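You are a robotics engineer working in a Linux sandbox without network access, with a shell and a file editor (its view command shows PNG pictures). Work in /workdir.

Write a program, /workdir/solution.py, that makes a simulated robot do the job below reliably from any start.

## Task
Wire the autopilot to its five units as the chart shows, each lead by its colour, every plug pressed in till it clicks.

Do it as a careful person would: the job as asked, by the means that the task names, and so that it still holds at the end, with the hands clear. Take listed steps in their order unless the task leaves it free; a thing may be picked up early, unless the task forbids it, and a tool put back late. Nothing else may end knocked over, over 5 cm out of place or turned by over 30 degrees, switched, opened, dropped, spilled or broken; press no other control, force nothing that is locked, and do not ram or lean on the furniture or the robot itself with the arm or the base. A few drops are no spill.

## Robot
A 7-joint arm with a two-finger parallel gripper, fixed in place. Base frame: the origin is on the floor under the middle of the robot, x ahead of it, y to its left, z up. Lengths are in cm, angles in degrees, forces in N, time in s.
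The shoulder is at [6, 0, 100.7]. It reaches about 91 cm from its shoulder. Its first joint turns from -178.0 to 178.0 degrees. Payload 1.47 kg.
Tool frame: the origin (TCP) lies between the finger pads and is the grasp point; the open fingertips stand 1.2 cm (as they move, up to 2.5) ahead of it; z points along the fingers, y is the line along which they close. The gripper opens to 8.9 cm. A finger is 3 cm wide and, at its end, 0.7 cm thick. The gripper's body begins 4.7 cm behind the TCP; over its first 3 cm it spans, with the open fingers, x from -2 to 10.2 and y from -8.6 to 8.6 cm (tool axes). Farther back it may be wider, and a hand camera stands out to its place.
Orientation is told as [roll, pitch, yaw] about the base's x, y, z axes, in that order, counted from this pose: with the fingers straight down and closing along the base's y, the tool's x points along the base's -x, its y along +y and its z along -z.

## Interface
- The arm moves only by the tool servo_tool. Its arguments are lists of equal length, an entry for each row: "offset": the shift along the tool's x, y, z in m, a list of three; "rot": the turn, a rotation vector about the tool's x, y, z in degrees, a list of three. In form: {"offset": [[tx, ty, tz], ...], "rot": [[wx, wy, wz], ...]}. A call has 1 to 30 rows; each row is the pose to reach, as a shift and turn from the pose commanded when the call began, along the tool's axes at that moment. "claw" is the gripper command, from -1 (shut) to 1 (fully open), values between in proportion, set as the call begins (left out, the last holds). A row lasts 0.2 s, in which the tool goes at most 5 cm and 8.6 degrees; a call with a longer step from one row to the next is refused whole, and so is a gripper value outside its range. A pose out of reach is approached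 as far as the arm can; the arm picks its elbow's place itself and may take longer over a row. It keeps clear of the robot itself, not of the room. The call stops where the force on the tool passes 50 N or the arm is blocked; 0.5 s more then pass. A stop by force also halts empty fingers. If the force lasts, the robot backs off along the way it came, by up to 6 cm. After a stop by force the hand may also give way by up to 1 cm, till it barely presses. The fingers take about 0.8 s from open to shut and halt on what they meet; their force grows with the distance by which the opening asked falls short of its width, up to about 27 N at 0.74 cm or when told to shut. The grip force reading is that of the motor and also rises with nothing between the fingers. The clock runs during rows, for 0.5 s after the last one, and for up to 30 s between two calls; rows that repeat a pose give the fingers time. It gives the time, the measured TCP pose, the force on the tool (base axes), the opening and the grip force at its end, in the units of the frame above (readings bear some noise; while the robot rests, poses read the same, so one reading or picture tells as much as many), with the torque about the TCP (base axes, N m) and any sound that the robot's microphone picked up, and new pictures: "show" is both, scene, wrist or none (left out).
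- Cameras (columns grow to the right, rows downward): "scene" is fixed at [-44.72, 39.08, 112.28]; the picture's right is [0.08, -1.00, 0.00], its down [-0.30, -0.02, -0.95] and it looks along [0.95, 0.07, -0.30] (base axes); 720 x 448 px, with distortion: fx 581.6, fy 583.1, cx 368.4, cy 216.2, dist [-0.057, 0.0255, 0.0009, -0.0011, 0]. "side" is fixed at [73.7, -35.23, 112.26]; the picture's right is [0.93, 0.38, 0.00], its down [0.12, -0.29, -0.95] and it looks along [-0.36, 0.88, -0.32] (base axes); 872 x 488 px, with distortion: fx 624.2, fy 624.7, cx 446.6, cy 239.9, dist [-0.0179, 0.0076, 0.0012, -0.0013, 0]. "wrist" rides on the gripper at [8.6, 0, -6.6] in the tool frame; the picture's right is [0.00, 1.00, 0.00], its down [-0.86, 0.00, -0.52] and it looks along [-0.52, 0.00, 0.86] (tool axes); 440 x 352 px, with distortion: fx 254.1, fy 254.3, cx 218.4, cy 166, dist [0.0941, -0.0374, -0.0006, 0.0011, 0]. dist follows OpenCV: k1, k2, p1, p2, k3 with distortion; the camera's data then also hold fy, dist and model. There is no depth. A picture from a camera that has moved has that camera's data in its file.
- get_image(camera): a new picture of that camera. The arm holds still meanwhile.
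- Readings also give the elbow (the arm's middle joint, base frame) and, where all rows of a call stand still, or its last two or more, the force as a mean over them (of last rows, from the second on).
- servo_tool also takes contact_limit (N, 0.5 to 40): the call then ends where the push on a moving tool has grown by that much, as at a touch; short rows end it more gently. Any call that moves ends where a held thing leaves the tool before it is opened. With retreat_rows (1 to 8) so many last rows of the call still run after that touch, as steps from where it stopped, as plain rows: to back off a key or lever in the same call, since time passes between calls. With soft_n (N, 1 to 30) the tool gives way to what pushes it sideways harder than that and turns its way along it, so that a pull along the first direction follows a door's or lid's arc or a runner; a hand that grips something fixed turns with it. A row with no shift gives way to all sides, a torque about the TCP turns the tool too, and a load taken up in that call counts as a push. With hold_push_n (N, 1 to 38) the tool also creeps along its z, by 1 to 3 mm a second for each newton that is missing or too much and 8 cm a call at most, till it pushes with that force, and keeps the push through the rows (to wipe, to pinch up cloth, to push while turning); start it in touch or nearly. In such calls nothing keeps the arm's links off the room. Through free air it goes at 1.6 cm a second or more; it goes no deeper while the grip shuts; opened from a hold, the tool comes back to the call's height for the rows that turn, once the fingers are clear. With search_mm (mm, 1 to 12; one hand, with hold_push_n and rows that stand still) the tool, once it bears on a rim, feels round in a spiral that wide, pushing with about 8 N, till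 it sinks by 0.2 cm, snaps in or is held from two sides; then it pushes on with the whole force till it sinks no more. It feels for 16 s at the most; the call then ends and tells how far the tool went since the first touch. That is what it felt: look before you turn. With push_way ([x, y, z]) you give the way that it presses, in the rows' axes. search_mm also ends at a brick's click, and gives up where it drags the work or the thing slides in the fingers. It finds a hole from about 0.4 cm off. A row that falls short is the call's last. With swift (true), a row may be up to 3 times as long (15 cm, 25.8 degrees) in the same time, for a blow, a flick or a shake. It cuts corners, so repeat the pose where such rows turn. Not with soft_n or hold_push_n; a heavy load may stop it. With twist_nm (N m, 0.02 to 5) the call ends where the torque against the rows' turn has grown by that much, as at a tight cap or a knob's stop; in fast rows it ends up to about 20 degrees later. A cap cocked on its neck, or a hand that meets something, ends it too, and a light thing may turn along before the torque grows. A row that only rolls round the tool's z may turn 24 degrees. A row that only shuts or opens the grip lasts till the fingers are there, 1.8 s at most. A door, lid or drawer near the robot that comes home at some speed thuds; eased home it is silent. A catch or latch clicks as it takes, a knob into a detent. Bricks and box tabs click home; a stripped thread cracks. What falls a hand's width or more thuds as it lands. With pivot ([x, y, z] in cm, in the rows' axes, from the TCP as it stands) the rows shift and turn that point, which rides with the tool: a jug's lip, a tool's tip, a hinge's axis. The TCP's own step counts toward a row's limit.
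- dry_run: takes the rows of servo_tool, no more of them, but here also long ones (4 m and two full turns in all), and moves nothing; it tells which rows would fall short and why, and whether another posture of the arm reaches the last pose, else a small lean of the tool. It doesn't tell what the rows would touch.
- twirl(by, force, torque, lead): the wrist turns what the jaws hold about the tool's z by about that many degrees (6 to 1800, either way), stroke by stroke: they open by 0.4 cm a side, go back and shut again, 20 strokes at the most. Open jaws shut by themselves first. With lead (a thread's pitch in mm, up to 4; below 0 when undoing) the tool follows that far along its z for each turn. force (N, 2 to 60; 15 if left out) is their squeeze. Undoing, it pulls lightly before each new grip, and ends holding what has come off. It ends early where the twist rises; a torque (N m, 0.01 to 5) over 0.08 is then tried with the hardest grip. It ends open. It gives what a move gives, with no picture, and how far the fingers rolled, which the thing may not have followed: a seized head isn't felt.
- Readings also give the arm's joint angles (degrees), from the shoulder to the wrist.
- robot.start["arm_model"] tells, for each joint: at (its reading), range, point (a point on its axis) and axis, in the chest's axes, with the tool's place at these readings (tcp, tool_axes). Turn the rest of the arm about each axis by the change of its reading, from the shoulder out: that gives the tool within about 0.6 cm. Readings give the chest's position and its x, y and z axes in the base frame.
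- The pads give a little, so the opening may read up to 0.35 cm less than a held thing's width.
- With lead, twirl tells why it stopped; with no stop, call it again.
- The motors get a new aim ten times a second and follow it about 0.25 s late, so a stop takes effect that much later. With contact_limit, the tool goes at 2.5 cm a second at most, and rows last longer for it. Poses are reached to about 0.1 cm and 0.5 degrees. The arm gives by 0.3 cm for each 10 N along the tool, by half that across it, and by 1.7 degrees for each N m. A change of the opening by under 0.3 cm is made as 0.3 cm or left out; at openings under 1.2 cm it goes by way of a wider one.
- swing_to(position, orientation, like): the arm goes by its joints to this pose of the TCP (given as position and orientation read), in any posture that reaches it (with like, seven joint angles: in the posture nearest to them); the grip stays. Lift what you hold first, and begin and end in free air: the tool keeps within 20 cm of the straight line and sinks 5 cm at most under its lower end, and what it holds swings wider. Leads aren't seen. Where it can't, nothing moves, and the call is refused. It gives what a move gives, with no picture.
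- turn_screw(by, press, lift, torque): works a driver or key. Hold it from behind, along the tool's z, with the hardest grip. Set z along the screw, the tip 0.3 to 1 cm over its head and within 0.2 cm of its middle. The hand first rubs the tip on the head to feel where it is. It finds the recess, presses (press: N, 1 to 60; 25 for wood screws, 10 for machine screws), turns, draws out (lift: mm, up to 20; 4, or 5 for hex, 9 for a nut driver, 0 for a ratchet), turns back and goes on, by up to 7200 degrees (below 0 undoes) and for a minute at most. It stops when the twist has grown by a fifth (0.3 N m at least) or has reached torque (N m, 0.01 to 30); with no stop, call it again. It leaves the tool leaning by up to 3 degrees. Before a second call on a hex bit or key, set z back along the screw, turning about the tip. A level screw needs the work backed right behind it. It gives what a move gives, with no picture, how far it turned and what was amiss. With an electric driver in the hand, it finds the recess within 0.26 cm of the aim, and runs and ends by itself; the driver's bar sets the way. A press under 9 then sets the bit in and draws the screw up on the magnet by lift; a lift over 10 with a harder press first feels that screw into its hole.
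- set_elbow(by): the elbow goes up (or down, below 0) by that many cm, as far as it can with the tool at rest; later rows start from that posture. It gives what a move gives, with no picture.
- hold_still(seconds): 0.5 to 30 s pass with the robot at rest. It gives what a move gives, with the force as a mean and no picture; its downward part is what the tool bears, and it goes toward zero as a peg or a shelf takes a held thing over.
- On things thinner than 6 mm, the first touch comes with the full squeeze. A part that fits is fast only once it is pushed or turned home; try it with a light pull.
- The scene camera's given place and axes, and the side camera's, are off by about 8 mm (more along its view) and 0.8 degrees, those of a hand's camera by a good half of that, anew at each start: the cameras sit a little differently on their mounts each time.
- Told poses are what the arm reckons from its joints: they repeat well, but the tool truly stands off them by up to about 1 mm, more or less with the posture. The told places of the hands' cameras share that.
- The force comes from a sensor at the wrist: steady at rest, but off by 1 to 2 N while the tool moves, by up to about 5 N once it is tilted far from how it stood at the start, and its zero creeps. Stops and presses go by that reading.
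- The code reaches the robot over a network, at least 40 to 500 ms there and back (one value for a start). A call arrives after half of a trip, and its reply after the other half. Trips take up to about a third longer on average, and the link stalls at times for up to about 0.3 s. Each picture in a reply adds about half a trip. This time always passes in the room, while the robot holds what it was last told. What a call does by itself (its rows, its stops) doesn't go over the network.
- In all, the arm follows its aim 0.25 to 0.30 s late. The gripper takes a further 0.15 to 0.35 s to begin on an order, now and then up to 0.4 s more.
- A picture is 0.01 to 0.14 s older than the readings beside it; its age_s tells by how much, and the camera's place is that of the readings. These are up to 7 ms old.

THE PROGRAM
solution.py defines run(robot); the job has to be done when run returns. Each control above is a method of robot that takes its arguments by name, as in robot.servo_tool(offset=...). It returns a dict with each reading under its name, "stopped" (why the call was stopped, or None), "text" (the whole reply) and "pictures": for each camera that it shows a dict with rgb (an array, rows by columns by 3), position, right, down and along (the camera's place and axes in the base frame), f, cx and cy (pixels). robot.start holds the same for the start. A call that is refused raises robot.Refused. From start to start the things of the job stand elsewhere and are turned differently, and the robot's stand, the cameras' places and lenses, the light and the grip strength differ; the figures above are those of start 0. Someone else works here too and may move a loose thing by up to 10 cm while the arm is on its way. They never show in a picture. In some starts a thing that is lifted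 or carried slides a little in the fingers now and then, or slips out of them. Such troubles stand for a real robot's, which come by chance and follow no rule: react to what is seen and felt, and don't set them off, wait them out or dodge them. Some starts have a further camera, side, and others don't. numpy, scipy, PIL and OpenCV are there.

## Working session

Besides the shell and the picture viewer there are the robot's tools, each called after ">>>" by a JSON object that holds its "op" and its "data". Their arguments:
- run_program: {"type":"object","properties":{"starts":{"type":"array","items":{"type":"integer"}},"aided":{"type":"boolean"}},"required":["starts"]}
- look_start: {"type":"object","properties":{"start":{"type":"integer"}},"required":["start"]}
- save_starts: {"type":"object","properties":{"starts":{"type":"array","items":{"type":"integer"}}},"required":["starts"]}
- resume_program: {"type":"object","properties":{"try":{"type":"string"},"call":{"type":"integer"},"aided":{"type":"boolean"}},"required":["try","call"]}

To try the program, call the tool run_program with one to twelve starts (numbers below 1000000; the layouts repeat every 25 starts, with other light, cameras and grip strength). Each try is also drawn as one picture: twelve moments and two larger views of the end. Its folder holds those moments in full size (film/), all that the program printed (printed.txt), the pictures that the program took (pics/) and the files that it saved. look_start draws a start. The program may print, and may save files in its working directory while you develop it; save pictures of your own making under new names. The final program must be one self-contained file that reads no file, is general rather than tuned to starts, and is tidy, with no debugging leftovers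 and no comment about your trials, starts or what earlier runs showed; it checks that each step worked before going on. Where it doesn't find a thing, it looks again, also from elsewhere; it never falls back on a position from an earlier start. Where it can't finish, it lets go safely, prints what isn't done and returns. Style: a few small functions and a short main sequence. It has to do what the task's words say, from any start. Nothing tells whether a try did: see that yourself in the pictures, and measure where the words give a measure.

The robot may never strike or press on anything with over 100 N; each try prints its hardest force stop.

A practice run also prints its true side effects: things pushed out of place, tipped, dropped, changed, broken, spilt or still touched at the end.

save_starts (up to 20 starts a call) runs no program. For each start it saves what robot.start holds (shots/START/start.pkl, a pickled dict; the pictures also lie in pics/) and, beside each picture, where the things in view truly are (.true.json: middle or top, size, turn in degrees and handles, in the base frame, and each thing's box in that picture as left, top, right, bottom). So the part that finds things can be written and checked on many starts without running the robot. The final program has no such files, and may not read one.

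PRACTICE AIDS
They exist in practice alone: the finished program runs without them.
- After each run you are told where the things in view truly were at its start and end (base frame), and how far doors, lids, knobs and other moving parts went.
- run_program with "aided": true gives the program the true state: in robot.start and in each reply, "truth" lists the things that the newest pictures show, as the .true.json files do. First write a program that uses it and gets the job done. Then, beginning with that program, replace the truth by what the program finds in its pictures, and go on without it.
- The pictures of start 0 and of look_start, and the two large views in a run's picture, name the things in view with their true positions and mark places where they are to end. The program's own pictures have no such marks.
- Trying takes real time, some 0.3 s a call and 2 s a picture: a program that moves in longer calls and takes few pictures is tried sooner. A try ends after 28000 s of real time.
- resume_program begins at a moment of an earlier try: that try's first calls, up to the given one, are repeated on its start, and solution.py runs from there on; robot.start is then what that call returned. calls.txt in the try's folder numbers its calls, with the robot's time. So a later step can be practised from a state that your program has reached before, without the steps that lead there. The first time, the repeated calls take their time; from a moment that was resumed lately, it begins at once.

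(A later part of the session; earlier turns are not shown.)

>>> {"op": "run_program", "data": {"starts": [424,425,426,427,428,429,430,431,432,433,434,435], "aided": false}}

```text
start 424: the program ran to its end; ended at 2059 s after 1053 calls; force stops 0; side effects: none; picture: runs/065_start424/film.png
truly, at the start (base frame, cm): red lead middle [10.6, 44.5, 73.3]; red plug middle [13.4, 35.9, 73.6], turned -148.0 degrees; red plug middle [17.1, 38.2, 73.6], turned -148.0 degrees; blue lead middle [13.7, 50.0, 73.3]; blue plug middle [18.1, 42.2, 73.6], turned -136.0 degrees; blue plug middle [21.3, 45.2, 73.6], turned -136.0 degrees; yellow lead middle [21.2, 60.4, 73.3]; yellow plug middle [23.9, 51.6, 73.6], turned -149.0 degrees; yellow plug middle [27.6, 53.8, 73.6], turned -149.0 degrees; green lead middle [64.5, -0.2, 73.4]; green plug middle [58.2, 6.9, 73.6], turned 30.0 degrees; green plug middle [62.1, 8.3, 73.6], turned 32.0 degrees; white lead middle [61.1, -3.2, 73.3]; white plug middle [52.7, -1.5, 73.6], turned 64.0 degrees; white plug middle [53.6, 3.1, 73.6], turned 57.0 degrees; wiring chart middle [53.5, 39.1, 87.5], turned -35.0 degrees
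truly, at the end (base frame, cm): red lead middle [24.6, 26.5, 79.1]; red plug middle [30.3, 25.0, 77.0], turned 137.0 degrees; red plug middle [22.0, 31.9, 76.8], turned 59.0 degrees; blue lead middle [30.9, 32.9, 85.0]; blue plug middle [33.6, 28.2, 77.1], turned -45.0 degrees; blue plug middle [27.7, 37.5, 76.7], turned -44.0 degrees; yellow lead middle [42.0, 27.6, 82.9]; yellow plug middle [40.9, 29.6, 76.9], turned 135.0 degrees; yellow plug middle [36.5, 25.3, 76.9], turned -45.0 degrees; green lead middle [45.6, 22.2, 81.7]; green plug middle [39.5, 22.3, 76.8], turned -157.0 degrees; green plug middle [48.9, 16.3, 76.8], turned 162.0 degrees; white lead middle [41.9, 17.4, 80.9]; white plug middle [36.3, 19.0, 76.8], turned -158.0 degrees; white plug middle [43.2, 10.7, 76.4], turned 150.0 degrees; wiring chart middle [53.5, 39.1, 87.5], turned -35.0 degrees
RADIO: the plug did not click
All five leads are wired.

start 425: the program ran to its end; ended at 2463 s after 1087 calls; force stops 0; side effects: none; picture: runs/065_start425/film.png
truly, at the start (base frame, cm): red lead middle [13.0, 65.5, 73.3]; red plug middle [18.3, 58.3, 73.6], turned -130.0 degrees; red plug middle [21.1, 61.6, 73.6], turned -130.0 degrees; blue lead middle [20.2, 69.3, 73.3]; blue plug middle [26.1, 62.6, 73.6], turned -124.0 degrees; blue plug middle [28.6, 66.2, 73.6], turned -124.0 degrees; yellow lead middle [23.9, 76.6, 73.3]; yellow plug middle [31.8, 72.0, 73.6], turned -106.0 degrees; yellow plug middle [33.0, 76.2, 73.6], turned -106.0 degrees; green lead middle [73.1, 28.7, 73.3]; green plug middle [65.1, 33.1, 73.6], turned 47.0 degrees; green plug middle [68.0, 36.4, 73.6], turned 47.0 degrees; white lead middle [65.2, 20.8, 73.3]; white plug middle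 [56.6, 24.0, 73.6], turned 56.0 degrees; white plug middle [59.1, 27.7, 73.6], turned 56.0 degrees
truly, at the end (base frame, cm): red lead middle [35.7, 51.8, 81.8]; red plug middle [37.4, 46.2, 77.0], turned 174.0 degrees; red plug middle [29.0, 53.1, 76.8], turned 116.0 degrees; blue lead middle [40.4, 55.4, 80.3]; blue plug middle [34.7, 58.7, 76.7], turned 135.0 degrees; blue plug middle [40.7, 49.4, 77.1], turned 134.0 degrees; yellow lead middle [44.9, 52.7, 80.5]; yellow plug middle [43.6, 46.4, 76.9], turned 136.0 degrees; yellow plug middle [48.0, 50.8, 76.9], turned 135.0 degrees; green lead middle [52.4, 43.5, 80.7]; green plug middle [55.9, 37.6, 76.8], turned 169.0 degrees; green plug middle [46.6, 43.5, 76.8], turned 93.0 degrees; white lead middle [48.8, 38.8, 80.7]; white plug middle [43.4, 40.2, 76.8], turned 127.0 degrees; white plug middle [50.3, 31.9, 76.4], turned 171.0 degrees; wiring chart middle [64.9, 59.4, 87.5], turned -40.0 degrees
RADIO: the plug is not where it was seen
HEIGHT: the plug did not click
All five leads are wired.

start 426: the program ran to its end; ended at 1676 s after 780 calls; force stops 0; side effects: none; picture: runs/065_start426/film.png
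truly, at the start (base frame, cm): red lead middle [4.5, 57.8, 73.3]; red plug middle [10.7, 51.2, 73.6], turned -123.0 degrees; red plug middle [13.1, 54.9, 73.6], turned -123.0 degrees; blue lead middle [14.9, 62.9, 73.3]; blue plug middle [19.6, 55.2, 73.6], turned -134.0 degrees; blue plug middle [22.7, 58.4, 73.6], turned -134.0 degrees; yellow lead middle [18.9, 70.5, 73.3]; yellow plug middle [23.5, 62.5, 73.6], turned -136.0 degrees; yellow plug middle [26.7, 65.6, 73.6], turned -136.0 degrees; green lead middle [66.5, 18.0, 73.3]; green plug middle [58.1, 21.8, 73.6], turned 52.0 degrees; green plug middle [60.8, 25.3, 73.6], turned 52.0 degrees; white lead middle [59.8, 11.8, 73.3]; white plug middle [51.1, 14.7, 73.6], turned 58.0 degrees; white plug middle [53.4, 18.5, 73.6], turned 58.0 degrees
truly, at the end (base frame, cm): red lead middle [27.3, 40.0, 79.2]; red plug middle [30.3, 39.1, 77.0], turned 64.0 degrees; red plug middle [22.0, 46.0, 76.8], turned 55.0 degrees; blue lead middle [33.5, 47.7, 83.2]; blue plug middle [33.6, 42.3, 77.1], turned 136.0 degrees; blue plug middle [27.6, 51.7, 76.7], turned 135.0 degrees; yellow lead middle [42.0, 41.5, 81.8]; yellow plug middle [41.0, 43.8, 76.9], turned 135.0 degrees; yellow plug middle [36.5, 39.4, 76.9], turned -45.0 degrees; green lead middle [45.4, 36.6, 82.3]; green plug middle [39.5, 36.4, 76.8], turned 172.0 degrees; green plug middle [48.9, 30.5, 76.8], turned 168.0 degrees; white lead middle [41.2, 31.7, 79.9]; white plug middle [36.3, 33.1, 76.8], turned -157.0 degrees; white plug middle [43.2, 24.8, 76.4], turned 167.0 degrees; wiring chart middle [50.7, 58.9, 87.5], turned -39.0 degrees
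RADIO: the plug did not click
HEIGHT: the arm was stopped: the held thing left the tool; the commanded pose is now the measured one
All five leads are wired.

start 427: the program ran to its end; ended at 1343 s after 704 calls; force stops 0; side effects: none; picture: runs/065_start427/film.png
truly, at the start (base frame, cm): red lead middle [5.8, 50.9, 73.3]; red plug middle [10.1, 43.0, 73.6], turned -138.0 degrees; red plug middle [13.4, 45.9, 73.6], turned -138.0 degrees; blue lead middle [14.5, 56.6, 73.3]; blue plug middle [19.1, 48.8, 73.6], turned -135.0 degrees; blue plug middle [22.2, 52.0, 73.6], turned -135.0 degrees; yellow lead middle [20.0, 68.4, 73.3]; yellow plug middle [24.1, 60.2, 73.6], turned -139.0 degrees; yellow plug middle [27.5, 63.1, 73.6], turned -139.0 degrees; green lead middle [67.1, 14.0, 73.3]; green plug middle [60.1, 20.1, 73.6], turned 35.0 degrees; green plug middle [63.7, 22.6, 73.6], turned 35.0 degrees; white lead middle [65.0, 5.6, 73.3]; white plug middle [56.3, 8.5, 73.6], turned 58.0 degrees; white plug middle [58.6, 12.3, 73.6], turned 58.0 degrees
truly, at the end (base frame, cm): red lead middle [28.3, 37.8, 82.0]; red plug middle [30.3, 32.0, 77.0], turned 158.0 degrees; red plug middle [22.0, 39.0, 76.8], turned 71.0 degrees; blue lead middle [32.9, 40.0, 83.4]; blue plug middle [27.6, 44.6, 76.7], turned -44.0 degrees; blue plug middle [33.6, 35.3, 77.1], turned 136.0 degrees; yellow lead middle [37.7, 38.3, 83.2]; yellow plug middle [36.6, 32.3, 76.9], turned 136.0 degrees; yellow plug middle [40.9, 36.7, 76.9], turned 135.0 degrees; green lead middle [45.6, 29.2, 81.7]; green plug middle [39.5, 29.3, 76.8], turned -113.0 degrees; green plug middle [48.9, 23.4, 76.8], turned 171.0 degrees; white lead middle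 [41.1, 24.6, 79.6]; white plug middle [36.3, 26.1, 76.8], turned -158.0 degrees; white plug middle [43.2, 17.7, 76.4], turned 169.0 degrees; wiring chart middle [52.6, 50.9, 87.5], turned -50.0 degrees
All five leads are wired.

start 428: the program ran to its end; ended at 1500 s after 784 calls; force stops 0; side effects: none; picture: runs/065_start428/film.png
truly, at the start (base frame, cm): red lead middle [5.0, 53.4, 73.3]; red plug middle [10.0, 45.9, 73.6], turned -132.0 degrees; red plug middle [12.9, 49.2, 73.6], turned -132.0 degrees; blue lead middle [15.1, 55.9, 73.3]; blue plug middle [19.5, 48.0, 73.6], turned -137.0 degrees; blue plug middle [22.6, 51.0, 73.6], turned -138.0 degrees; yellow lead middle [17.2, 63.0, 73.3]; yellow plug middle [23.9, 56.8, 73.6], turned -120.0 degrees; yellow plug middle [25.8, 60.0, 73.6], turned -121.0 degrees; green lead middle [66.0, 15.6, 73.3]; green plug middle [57.4, 19.0, 73.6], turned 55.0 degrees; green plug middle [60.0, 22.6, 73.6], turned 55.0 degrees; white lead middle [61.5, 10.1, 73.3]; white plug middle [52.3, 11.0, 73.6], turned 71.0 degrees; white plug middle [53.7, 15.2, 73.6], turned 71.0 degrees; wiring chart middle [54.4, 47.0, 87.5], turned -46.0 degrees
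truly, at the end (base frame, cm): red lead middle [28.7, 37.2, 81.0]; red plug middle [30.3, 32.0, 77.0], turned 169.0 degrees; red plug middle [22.0, 39.0, 76.8], turned 71.0 degrees; blue lead middle [33.6, 41.3, 82.1]; blue plug middle [33.6, 35.3, 77.1], turned 135.0 degrees; blue plug middle [27.7, 44.6, 76.7], turned 134.0 degrees; yellow lead middle [38.6, 37.3, 78.5]; yellow plug middle [41.0, 36.7, 77.0], turned 135.0 degrees; yellow plug middle [36.6, 32.3, 76.8], turned -45.0 degrees; green lead middle [45.6, 29.2, 81.6]; green plug middle [39.5, 29.3, 76.8], turned -112.0 degrees; green plug middle [48.9, 23.4, 76.8], turned 169.0 degrees; white lead middle [41.0, 24.6, 79.4]; white plug middle [36.3, 26.1, 76.8], turned -158.0 degrees; white plug middle [43.2, 17.7, 76.4], turned 168.0 degrees; wiring chart middle [54.4, 47.0, 87.5], turned -46.0 degrees
RADIO: the plug did not click
All five leads are wired.

start 429: the program ran to its end; ended at 1499 s after 754 calls; force stops 0; side effects: none; picture: runs/065_start429/film.png
truly, at the start (base frame, cm): red lead middle [14.3, 49.3, 73.3]; red plug middle [19.4, 41.9, 73.6], turned -132.0 degrees; red plug middle [22.3, 45.2, 73.6], turned -132.0 degrees; blue lead middle [19.1, 58.6, 73.3]; blue plug middle [23.3, 50.7, 73.6], turned -138.0 degrees; blue plug middle [26.6, 53.6, 73.6], turned -138.0 degrees; yellow lead middle [31.8, 66.9, 73.3]; yellow plug middle [34.2, 58.0, 73.6], turned -151.0 degrees; yellow plug middle [38.0, 60.2, 73.6], turned -151.0 degrees; green lead middle [73.9, 16.2, 73.3]; green plug middle [64.7, 16.8, 73.6], turned 73.0 degrees; green plug middle [66.0, 21.0, 73.6], turned 73.0 degrees; white lead middle [65.4, 7.1, 73.3]; white plug middle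 [56.8, 10.4, 73.6], turned 55.0 degrees; white plug middle [59.3, 14.1, 73.6], turned 55.0 degrees; wiring chart middle [64.1, 39.0, 87.5], turned -48.0 degrees
truly, at the end (base frame, cm): red lead middle [36.1, 36.6, 80.1]; red plug middle [37.4, 32.1, 77.0], turned 159.0 degrees; red plug middle [29.1, 39.0, 76.8], turned 70.0 degrees; blue lead middle [41.1, 41.0, 81.3]; blue plug middle [40.6, 35.3, 77.1], turned 135.0 degrees; blue plug middle [34.7, 44.6, 76.7], turned 135.0 degrees; yellow lead middle [49.4, 35.1, 83.5]; yellow plug middle [48.0, 36.7, 76.9], turned 135.0 degrees; yellow plug middle [43.6, 32.3, 76.8], turned 135.0 degrees; green lead middle [51.6, 26.8, 83.9]; green plug middle [55.9, 23.4, 76.8], turned 168.0 degrees; green plug middle [46.6, 29.3, 76.8], turned 52.0 degrees; white lead middle [49.5, 24.0, 82.2]; white plug middle [43.3, 26.1, 76.8], turned -174.0 degrees; white plug middle [50.3, 17.7, 76.4], turned 151.0 degrees; wiring chart middle [64.1, 39.0, 87.5], turned -48.0 degrees
All five leads are wired.

start 430: the program ran to its end; ended at 2112 s after 1111 calls; force stops 0; side effects: none; picture: runs/065_start430/film.png
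truly, at the start (base frame, cm): red lead middle [7.5, 42.0, 73.3]; red plug middle [11.9, 34.2, 73.6], turned -137.0 degrees; red plug middle [15.1, 37.2, 73.6], turned -137.0 degrees; blue lead middle [9.3, 53.1, 73.3]; blue plug middle [13.1, 45.0, 73.6], turned -140.0 degrees; blue plug middle [16.5, 47.8, 73.6], turned -140.0 degrees; yellow lead middle [18.5, 51.7, 73.3]; yellow plug middle [18.8, 42.4, 73.6], turned -150.0 degrees; yellow plug middle [22.6, 44.5, 73.6], turned -150.0 degrees; green lead middle [68.6, 12.9, 73.3]; green plug middle [59.5, 14.1, 73.6], turned 69.0 degrees; green plug middle [61.1, 18.2, 73.6], turned 69.0 degrees; white lead middle [60.7, 0.4, 73.3]; white plug middle [52.5, 4.7, 73.6], turned 49.0 degrees; white plug middle [55.5, 8.0, 73.6], turned 49.0 degrees; wiring chart middle [54.9, 40.4, 87.5], turned -46.0 degrees
truly, at the end (base frame, cm): red lead middle [28.5, 28.9, 79.8]; red plug middle [30.3, 25.0, 77.0], turned -174.0 degrees; red plug middle [22.0, 31.9, 76.8], turned 29.0 degrees; blue lead middle [31.6, 30.4, 79.2]; blue plug middle [33.6, 28.2, 77.1], turned -45.0 degrees; blue plug middle [27.6, 37.5, 76.7], turned 135.0 degrees; yellow lead middle [38.3, 25.7, 78.9]; yellow plug middle [40.9, 29.6, 76.9], turned 135.0 degrees; yellow plug middle [36.5, 25.2, 76.9], turned -45.0 degrees; green lead middle [44.8, 21.2, 79.3]; green plug middle [48.8, 16.3, 76.8], turned -163.0 degrees; green plug middle [39.5, 22.3, 76.8], turned 68.0 degrees; white lead middle [43.0, 16.4, 81.1]; white plug middle [36.3, 19.0, 76.8], turned -172.0 degrees; white plug middle [43.2, 10.7, 76.4], turned 149.0 degrees; wiring chart middle [54.9, 40.4, 87.5], turned -46.0 degrees
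RADIO: the plug is out of reach
RADIO: the plug is out of reach
RADIO: the plug did not click
RADIO: the plug did not click
RADIO: the plug did not click
All five leads are wired.

start 431: the program ran to its end; ended at 1629 s after 729 calls; force stops 0; side effects: none; picture: runs/065_start431/film.png
truly, at the start (base frame, cm): red lead middle [12.0, 57.9, 73.3]; red plug middle [17.0, 50.4, 73.6], turned -133.0 degrees; red plug middle [19.9, 53.6, 73.6], turned -133.0 degrees; blue lead middle [20.6, 64.3, 73.3]; blue plug middle [25.2, 56.5, 73.6], turned -135.0 degrees; blue plug middle [28.3, 59.6, 73.6], turned -135.0 degrees; yellow lead middle [29.5, 74.4, 73.3]; yellow plug middle [31.4, 65.4, 73.6], turned -154.0 degrees; yellow plug middle [35.3, 67.3, 73.6], turned -154.0 degrees; green lead middle [74.1, 18.7, 73.3]; green plug middle [66.8, 24.2, 73.6], turned 39.0 degrees; green plug middle [70.2, 27.0, 73.6], turned 39.0 degrees; white lead middle [63.6, 10.0, 73.3]; white plug middle [55.1, 13.3, 73.6], turned 55.0 degrees; white plug middle [57.5, 16.9, 73.6], turned 55.0 degrees
truly, at the end (base frame, cm): red lead middle [35.5, 45.6, 81.6]; red plug middle [37.4, 39.1, 77.0], turned 158.0 degrees; red plug middle [29.1, 46.0, 76.8], turned 128.0 degrees; blue lead middle [40.2, 47.1, 83.2]; blue plug middle [40.6, 42.3, 77.1], turned 136.0 degrees; blue plug middle [34.7, 51.7, 76.6], turned 135.0 degrees; yellow lead middle [45.2, 45.7, 82.6]; yellow plug middle [43.6, 39.4, 76.9], turned 135.0 degrees; yellow plug middle [48.0, 43.7, 76.9], turned 135.0 degrees; green lead middle [51.1, 35.7, 80.4]; green plug middle [55.9, 30.5, 76.8], turned 163.0 degrees; green plug middle [46.6, 36.4, 76.8], turned -52.0 degrees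; white lead middle [49.0, 31.5, 81.1]; white plug middle [43.3, 33.1, 76.8], turned 172.0 degrees; white plug middle [50.3, 24.8, 76.4], turned 163.0 degrees; wiring chart middle [55.6, 63.4, 87.5], turned -49.0 degrees
PWR: the arm was stopped: the held thing left the tool; the commanded pose is now the measured one
All five leads are wired.

start 432: the program ran to its end; ended at 1930 s after 1026 calls; force stops 0; side effects: none; picture: runs/065_start432/film.png
truly, at the start (base frame, cm): red lead middle [16.3, 44.9, 73.3]; red plug middle [22.5, 38.4, 73.6], turned -123.0 degrees; red plug middle [24.9, 42.1, 73.6], turned -123.0 degrees; blue lead middle [20.3, 56.1, 73.3]; blue plug middle [26.8, 49.9, 73.6], turned -119.0 degrees; blue plug middle [28.9, 53.7, 73.6], turned -119.0 degrees; yellow lead middle [33.6, 64.1, 73.3]; yellow plug middle [35.3, 55.0, 73.6], turned -155.0 degrees; yellow plug middle [39.3, 56.9, 73.6], turned -155.0 degrees; green lead middle [73.2, 3.1, 73.3]; green plug middle [66.4, 9.2, 73.6], turned 35.0 degrees; green plug middle [70.0, 11.7, 73.6], turned 35.0 degrees; white lead middle [64.7, -1.0, 73.3]; white plug middle [57.0, 4.0, 73.6], turned 43.0 degrees; white plug middle [60.2, 7.0, 73.6], turned 43.0 degrees; cross screwdriver middle [-17.3, 74.6, 74.5], turned 130.0 degrees
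truly, at the end (base frame, cm): red lead middle [38.9, 34.3, 82.2]; red plug middle [40.9, 28.5, 77.0], turned 160.0 degrees; red plug middle [32.6, 35.4, 76.8], turned 75.0 degrees; blue lead middle [43.0, 36.2, 83.8]; blue plug middle [44.2, 31.7, 77.1], turned -45.0 degrees; blue plug middle [38.3, 41.1, 76.7], turned 136.0 degrees; yellow lead middle [52.9, 31.5, 83.7]; yellow plug middle [51.5, 33.2, 76.9], turned 135.0 degrees; yellow plug middle [47.2, 28.8, 76.9], turned 135.0 degrees; green lead middle [56.4, 25.4, 82.3]; green plug middle [50.1, 25.8, 76.8], turned -128.0 degrees; green plug middle [59.5, 19.9, 76.8], turned 153.0 degrees; white lead middle [52.9, 20.1, 81.1]; white plug middle [53.8, 14.2, 76.4], turned 63.0 degrees; white plug middle [46.9, 22.5, 76.8], turned 95.0 degrees; wiring chart middle [64.2, 41.4, 87.5], turned -57.0 degrees
RADIO: something is in the way of the fingers
GPS: the arm was stopped: the held thing left the tool; the commanded pose is now the measured one
GPS: the plug did not click
GPS: the grip missed the plug
HEIGHT: the arm was stopped: the held thing left the tool; the commanded pose is now the measured one
BUZZER: the plug did not click
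All five leads are wired.

start 433: the program ran to its end; ended at 1643 s after 861 calls; force stops 0; side effects: none; picture: runs/065_start433/film.png
truly, at the start (base frame, cm): red lead middle [12.7, 57.2, 73.3]; red plug middle [14.9, 48.5, 73.6], turned -153.0 degrees; red plug middle [18.8, 50.5, 73.6], turned -153.0 degrees; blue lead middle [16.3, 61.7, 73.3]; blue plug middle [21.0, 54.0, 73.6], turned -134.0 degrees; blue plug middle [24.0, 57.2, 73.6], turned -134.0 degrees; yellow lead middle [25.5, 71.1, 73.3]; yellow plug middle [29.1, 62.7, 73.6], turned -143.0 degrees; yellow plug middle [32.6, 65.4, 73.6], turned -143.0 degrees; green lead middle [65.4, 12.5, 73.3]; green plug middle [59.4, 19.6, 73.6], turned 26.0 degrees; green plug middle [63.4, 21.5, 73.6], turned 26.0 degrees; white lead middle [64.6, 7.8, 73.4]; white plug middle [55.6, 10.7, 73.6], turned 60.0 degrees; white plug middle [58.3, 14.4, 73.6], turned 58.0 degrees; wiring chart middle [55.5, 49.7, 87.5], turned -48.0 degrees
truly, at the end (base frame, cm): red lead middle [31.9, 40.1, 79.2]; red plug middle [25.5, 42.5, 76.8], turned -10.0 degrees; red plug middle [33.9, 35.6, 77.0], turned 42.0 degrees; blue lead middle [36.8, 45.0, 82.7]; blue plug middle [37.1, 38.8, 77.1], turned 136.0 degrees; blue plug middle [31.2, 48.1, 76.7], turned 134.0 degrees; yellow lead middle [40.9, 42.3, 81.5]; yellow plug middle [40.1, 35.8, 76.9], turned 136.0 degrees; yellow plug middle [44.5, 40.3, 76.9], turned 135.0 degrees; green lead middle [49.3, 32.7, 82.0]; green plug middle [43.1, 32.9, 76.8], turned -142.0 degrees; green plug middle [52.4, 26.9, 76.8], turned 170.0 degrees; white lead middle [43.3, 28.0, 79.1]; white plug middle [39.8, 29.6, 76.8], turned -157.0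 degrees; white plug middle [46.7, 21.3, 76.4], turned -166.0 degrees; wiring chart middle [55.5, 49.7, 87.5], turned -48.0 degrees
HEIGHT: the arm was stopped: the held thing left the tool; the commanded pose is now the measured one
PWR: the plug did not click
PWR: the grip missed the plug
All five leads are wired.

start 434: the program ran to its end; ended at 1444 s after 674 calls; force stops 0; side effects: none; picture: runs/065_start434/film.png
truly, at the start (base frame, cm): red lead middle [9.2, 58.7, 73.3]; red plug middle [13.1, 50.6, 73.6], turned -141.0 degrees; red plug middle [16.5, 53.4, 73.6], turned -141.0 degrees; blue lead middle [17.0, 60.0, 73.3]; blue plug middle [22.2, 52.6, 73.6], turned -130.0 degrees; blue plug middle [25.1, 56.0, 73.6], turned -130.0 degrees; yellow lead middle [22.8, 66.4, 73.3]; yellow plug middle [27.5, 58.5, 73.6], turned -135.0 degrees; yellow plug middle [30.6, 61.6, 73.6], turned -135.0 degrees; green lead middle [65.0, 13.2, 73.3]; green plug middle [57.2, 18.1, 73.6], turned 44.0 degrees; green plug middle [60.3, 21.2, 73.6], turned 44.0 degrees; white lead middle [56.0, 5.3, 73.3]; white plug middle [50.4, 12.6, 73.6], turned 24.0 degrees; white plug middle [54.4, 14.4, 73.6], turned 24.0 degrees; wiring chart middle [51.9, 55.3, 87.5], turned -43.0 degrees
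truly, at the end (base frame, cm): red lead middle [32.6, 39.6, 80.1]; red plug middle [33.9, 35.5, 77.0], turned 176.0 degrees; red plug middle [25.5, 42.5, 76.8], turned 60.0 degrees; blue lead middle [36.6, 45.0, 82.9]; blue plug middle [37.1, 38.8, 77.1], turned 135.0 degrees; blue plug middle [31.2, 48.1, 76.7], turned 135.0 degrees; yellow lead middle [45.8, 37.9, 81.5]; yellow plug middle [44.5, 40.3, 76.9], turned 134.0 degrees; yellow plug middle [40.1, 35.8, 76.9], turned -45.0 degrees; green lead middle [49.2, 32.7, 81.9]; green plug middle [43.1, 32.9, 76.8], turned -143.0 degrees; green plug middle [52.4, 26.9, 76.8], turned 165.0 degrees; white lead middle [44.7, 28.2, 79.9]; white plug middle [39.8, 29.6, 76.8], turned -158.0 degrees; white plug middle [46.7, 21.3, 76.4], turned 164.0 degrees; wiring chart middle [51.9, 55.3, 87.5], turned -43.0 degrees
All five leads are wired.

start 435: the program ran to its end; ended at 1570 s after 697 calls; force stops 0; side effects: none; picture: runs/065_start435/film.png
truly, at the start (base frame, cm): red lead middle [8.2, 49.1, 73.3]; red plug middle [13.4, 41.7, 73.6], turned -131.0 degrees; red plug middle [16.3, 45.0, 73.6], turned -131.0 degrees; blue lead middle [13.7, 54.5, 73.3]; blue plug middle [19.7, 47.8, 73.6], turned -123.0 degrees; blue plug middle [22.1, 51.5, 73.6], turned -123.0 degrees; yellow lead middle [35.3, 64.3, 73.3]; yellow plug middle [36.1, 55.1, 73.6], turned -161.0 degrees; yellow plug middle [40.3, 56.5, 73.6], turned -161.0 degrees; green lead middle [60.5, 7.0, 73.6]; green plug middle [56.2, 15.2, 73.6], turned 15.0 degrees; green plug middle [60.5, 16.1, 73.6], turned 14.0 degrees; white lead middle [58.3, 6.7, 73.3]; white plug middle [49.2, 6.2, 73.6], turned 77.0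 degrees; white plug middle [49.9, 10.8, 73.6], turned 78.0 degrees; wiring chart middle [60.6, 37.8, 87.5], turned -52.0 degrees
truly, at the end (base frame, cm): red lead middle [28.5, 37.3, 81.2]; red plug middle [30.3, 32.0, 77.0], turned 170.0 degrees; red plug middle [22.0, 39.0, 76.8], turned 72.0 degrees; blue lead middle [33.9, 41.1, 80.5]; blue plug middle [33.6, 35.3, 77.1], turned 135.0 degrees; blue plug middle [27.6, 44.6, 76.7], turned 134.0 degrees; yellow lead middle [41.8, 34.3, 79.7]; yellow plug middle [40.9, 36.7, 76.9], turned 135.0 degrees; yellow plug middle [36.6, 32.3, 76.9], turned -45.0 degrees; green lead middle [45.7, 29.2, 81.6]; green plug middle [39.5, 29.3, 76.8], turned -116.0 degrees; green plug middle [48.8, 23.4, 76.8], turned -164.0 degrees; white lead middle [40.8, 23.7, 79.5]; white plug middle [43.2, 17.8, 76.4], turned -176.0 degrees; white plug middle [36.3, 26.1, 76.8], turned 19.0 degrees; wiring chart middle [60.6, 37.8, 87.5], turned -52.0 degrees
All five leads are wired.
```

```bash
cd /workdir; cmp solution.py runs/065_start435/solution.py && cmp solution.py runs/064_start412/solution.py && echo same; python3 dev/check.py; cat runs/06[45]_*/printed.txt | sed 's/^[A-Z]*: //' | cut -c1-60 | sort | uniq -c; echo slips; grep -l -E "left the tool|slipped" runs/06[45]_*/printed.txt | wc -l; echo noclick; grep -l "did not click" runs/06[45]_*/printed.txt | wc -l
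```

```text
same
long [] debug []
unused []
undefined set()
     24 All five leads are wired.
      1 something is in the way of the fingers
      5 the arm was stopped: the held thing left the tool; the comma
      2 the grip missed the plug
     19 the plug did not click
      1 the plug has slipped out of the fingers
      1 the plug is not where it was seen
      2 the plug is out of reach
slips
5
noclick
10
```

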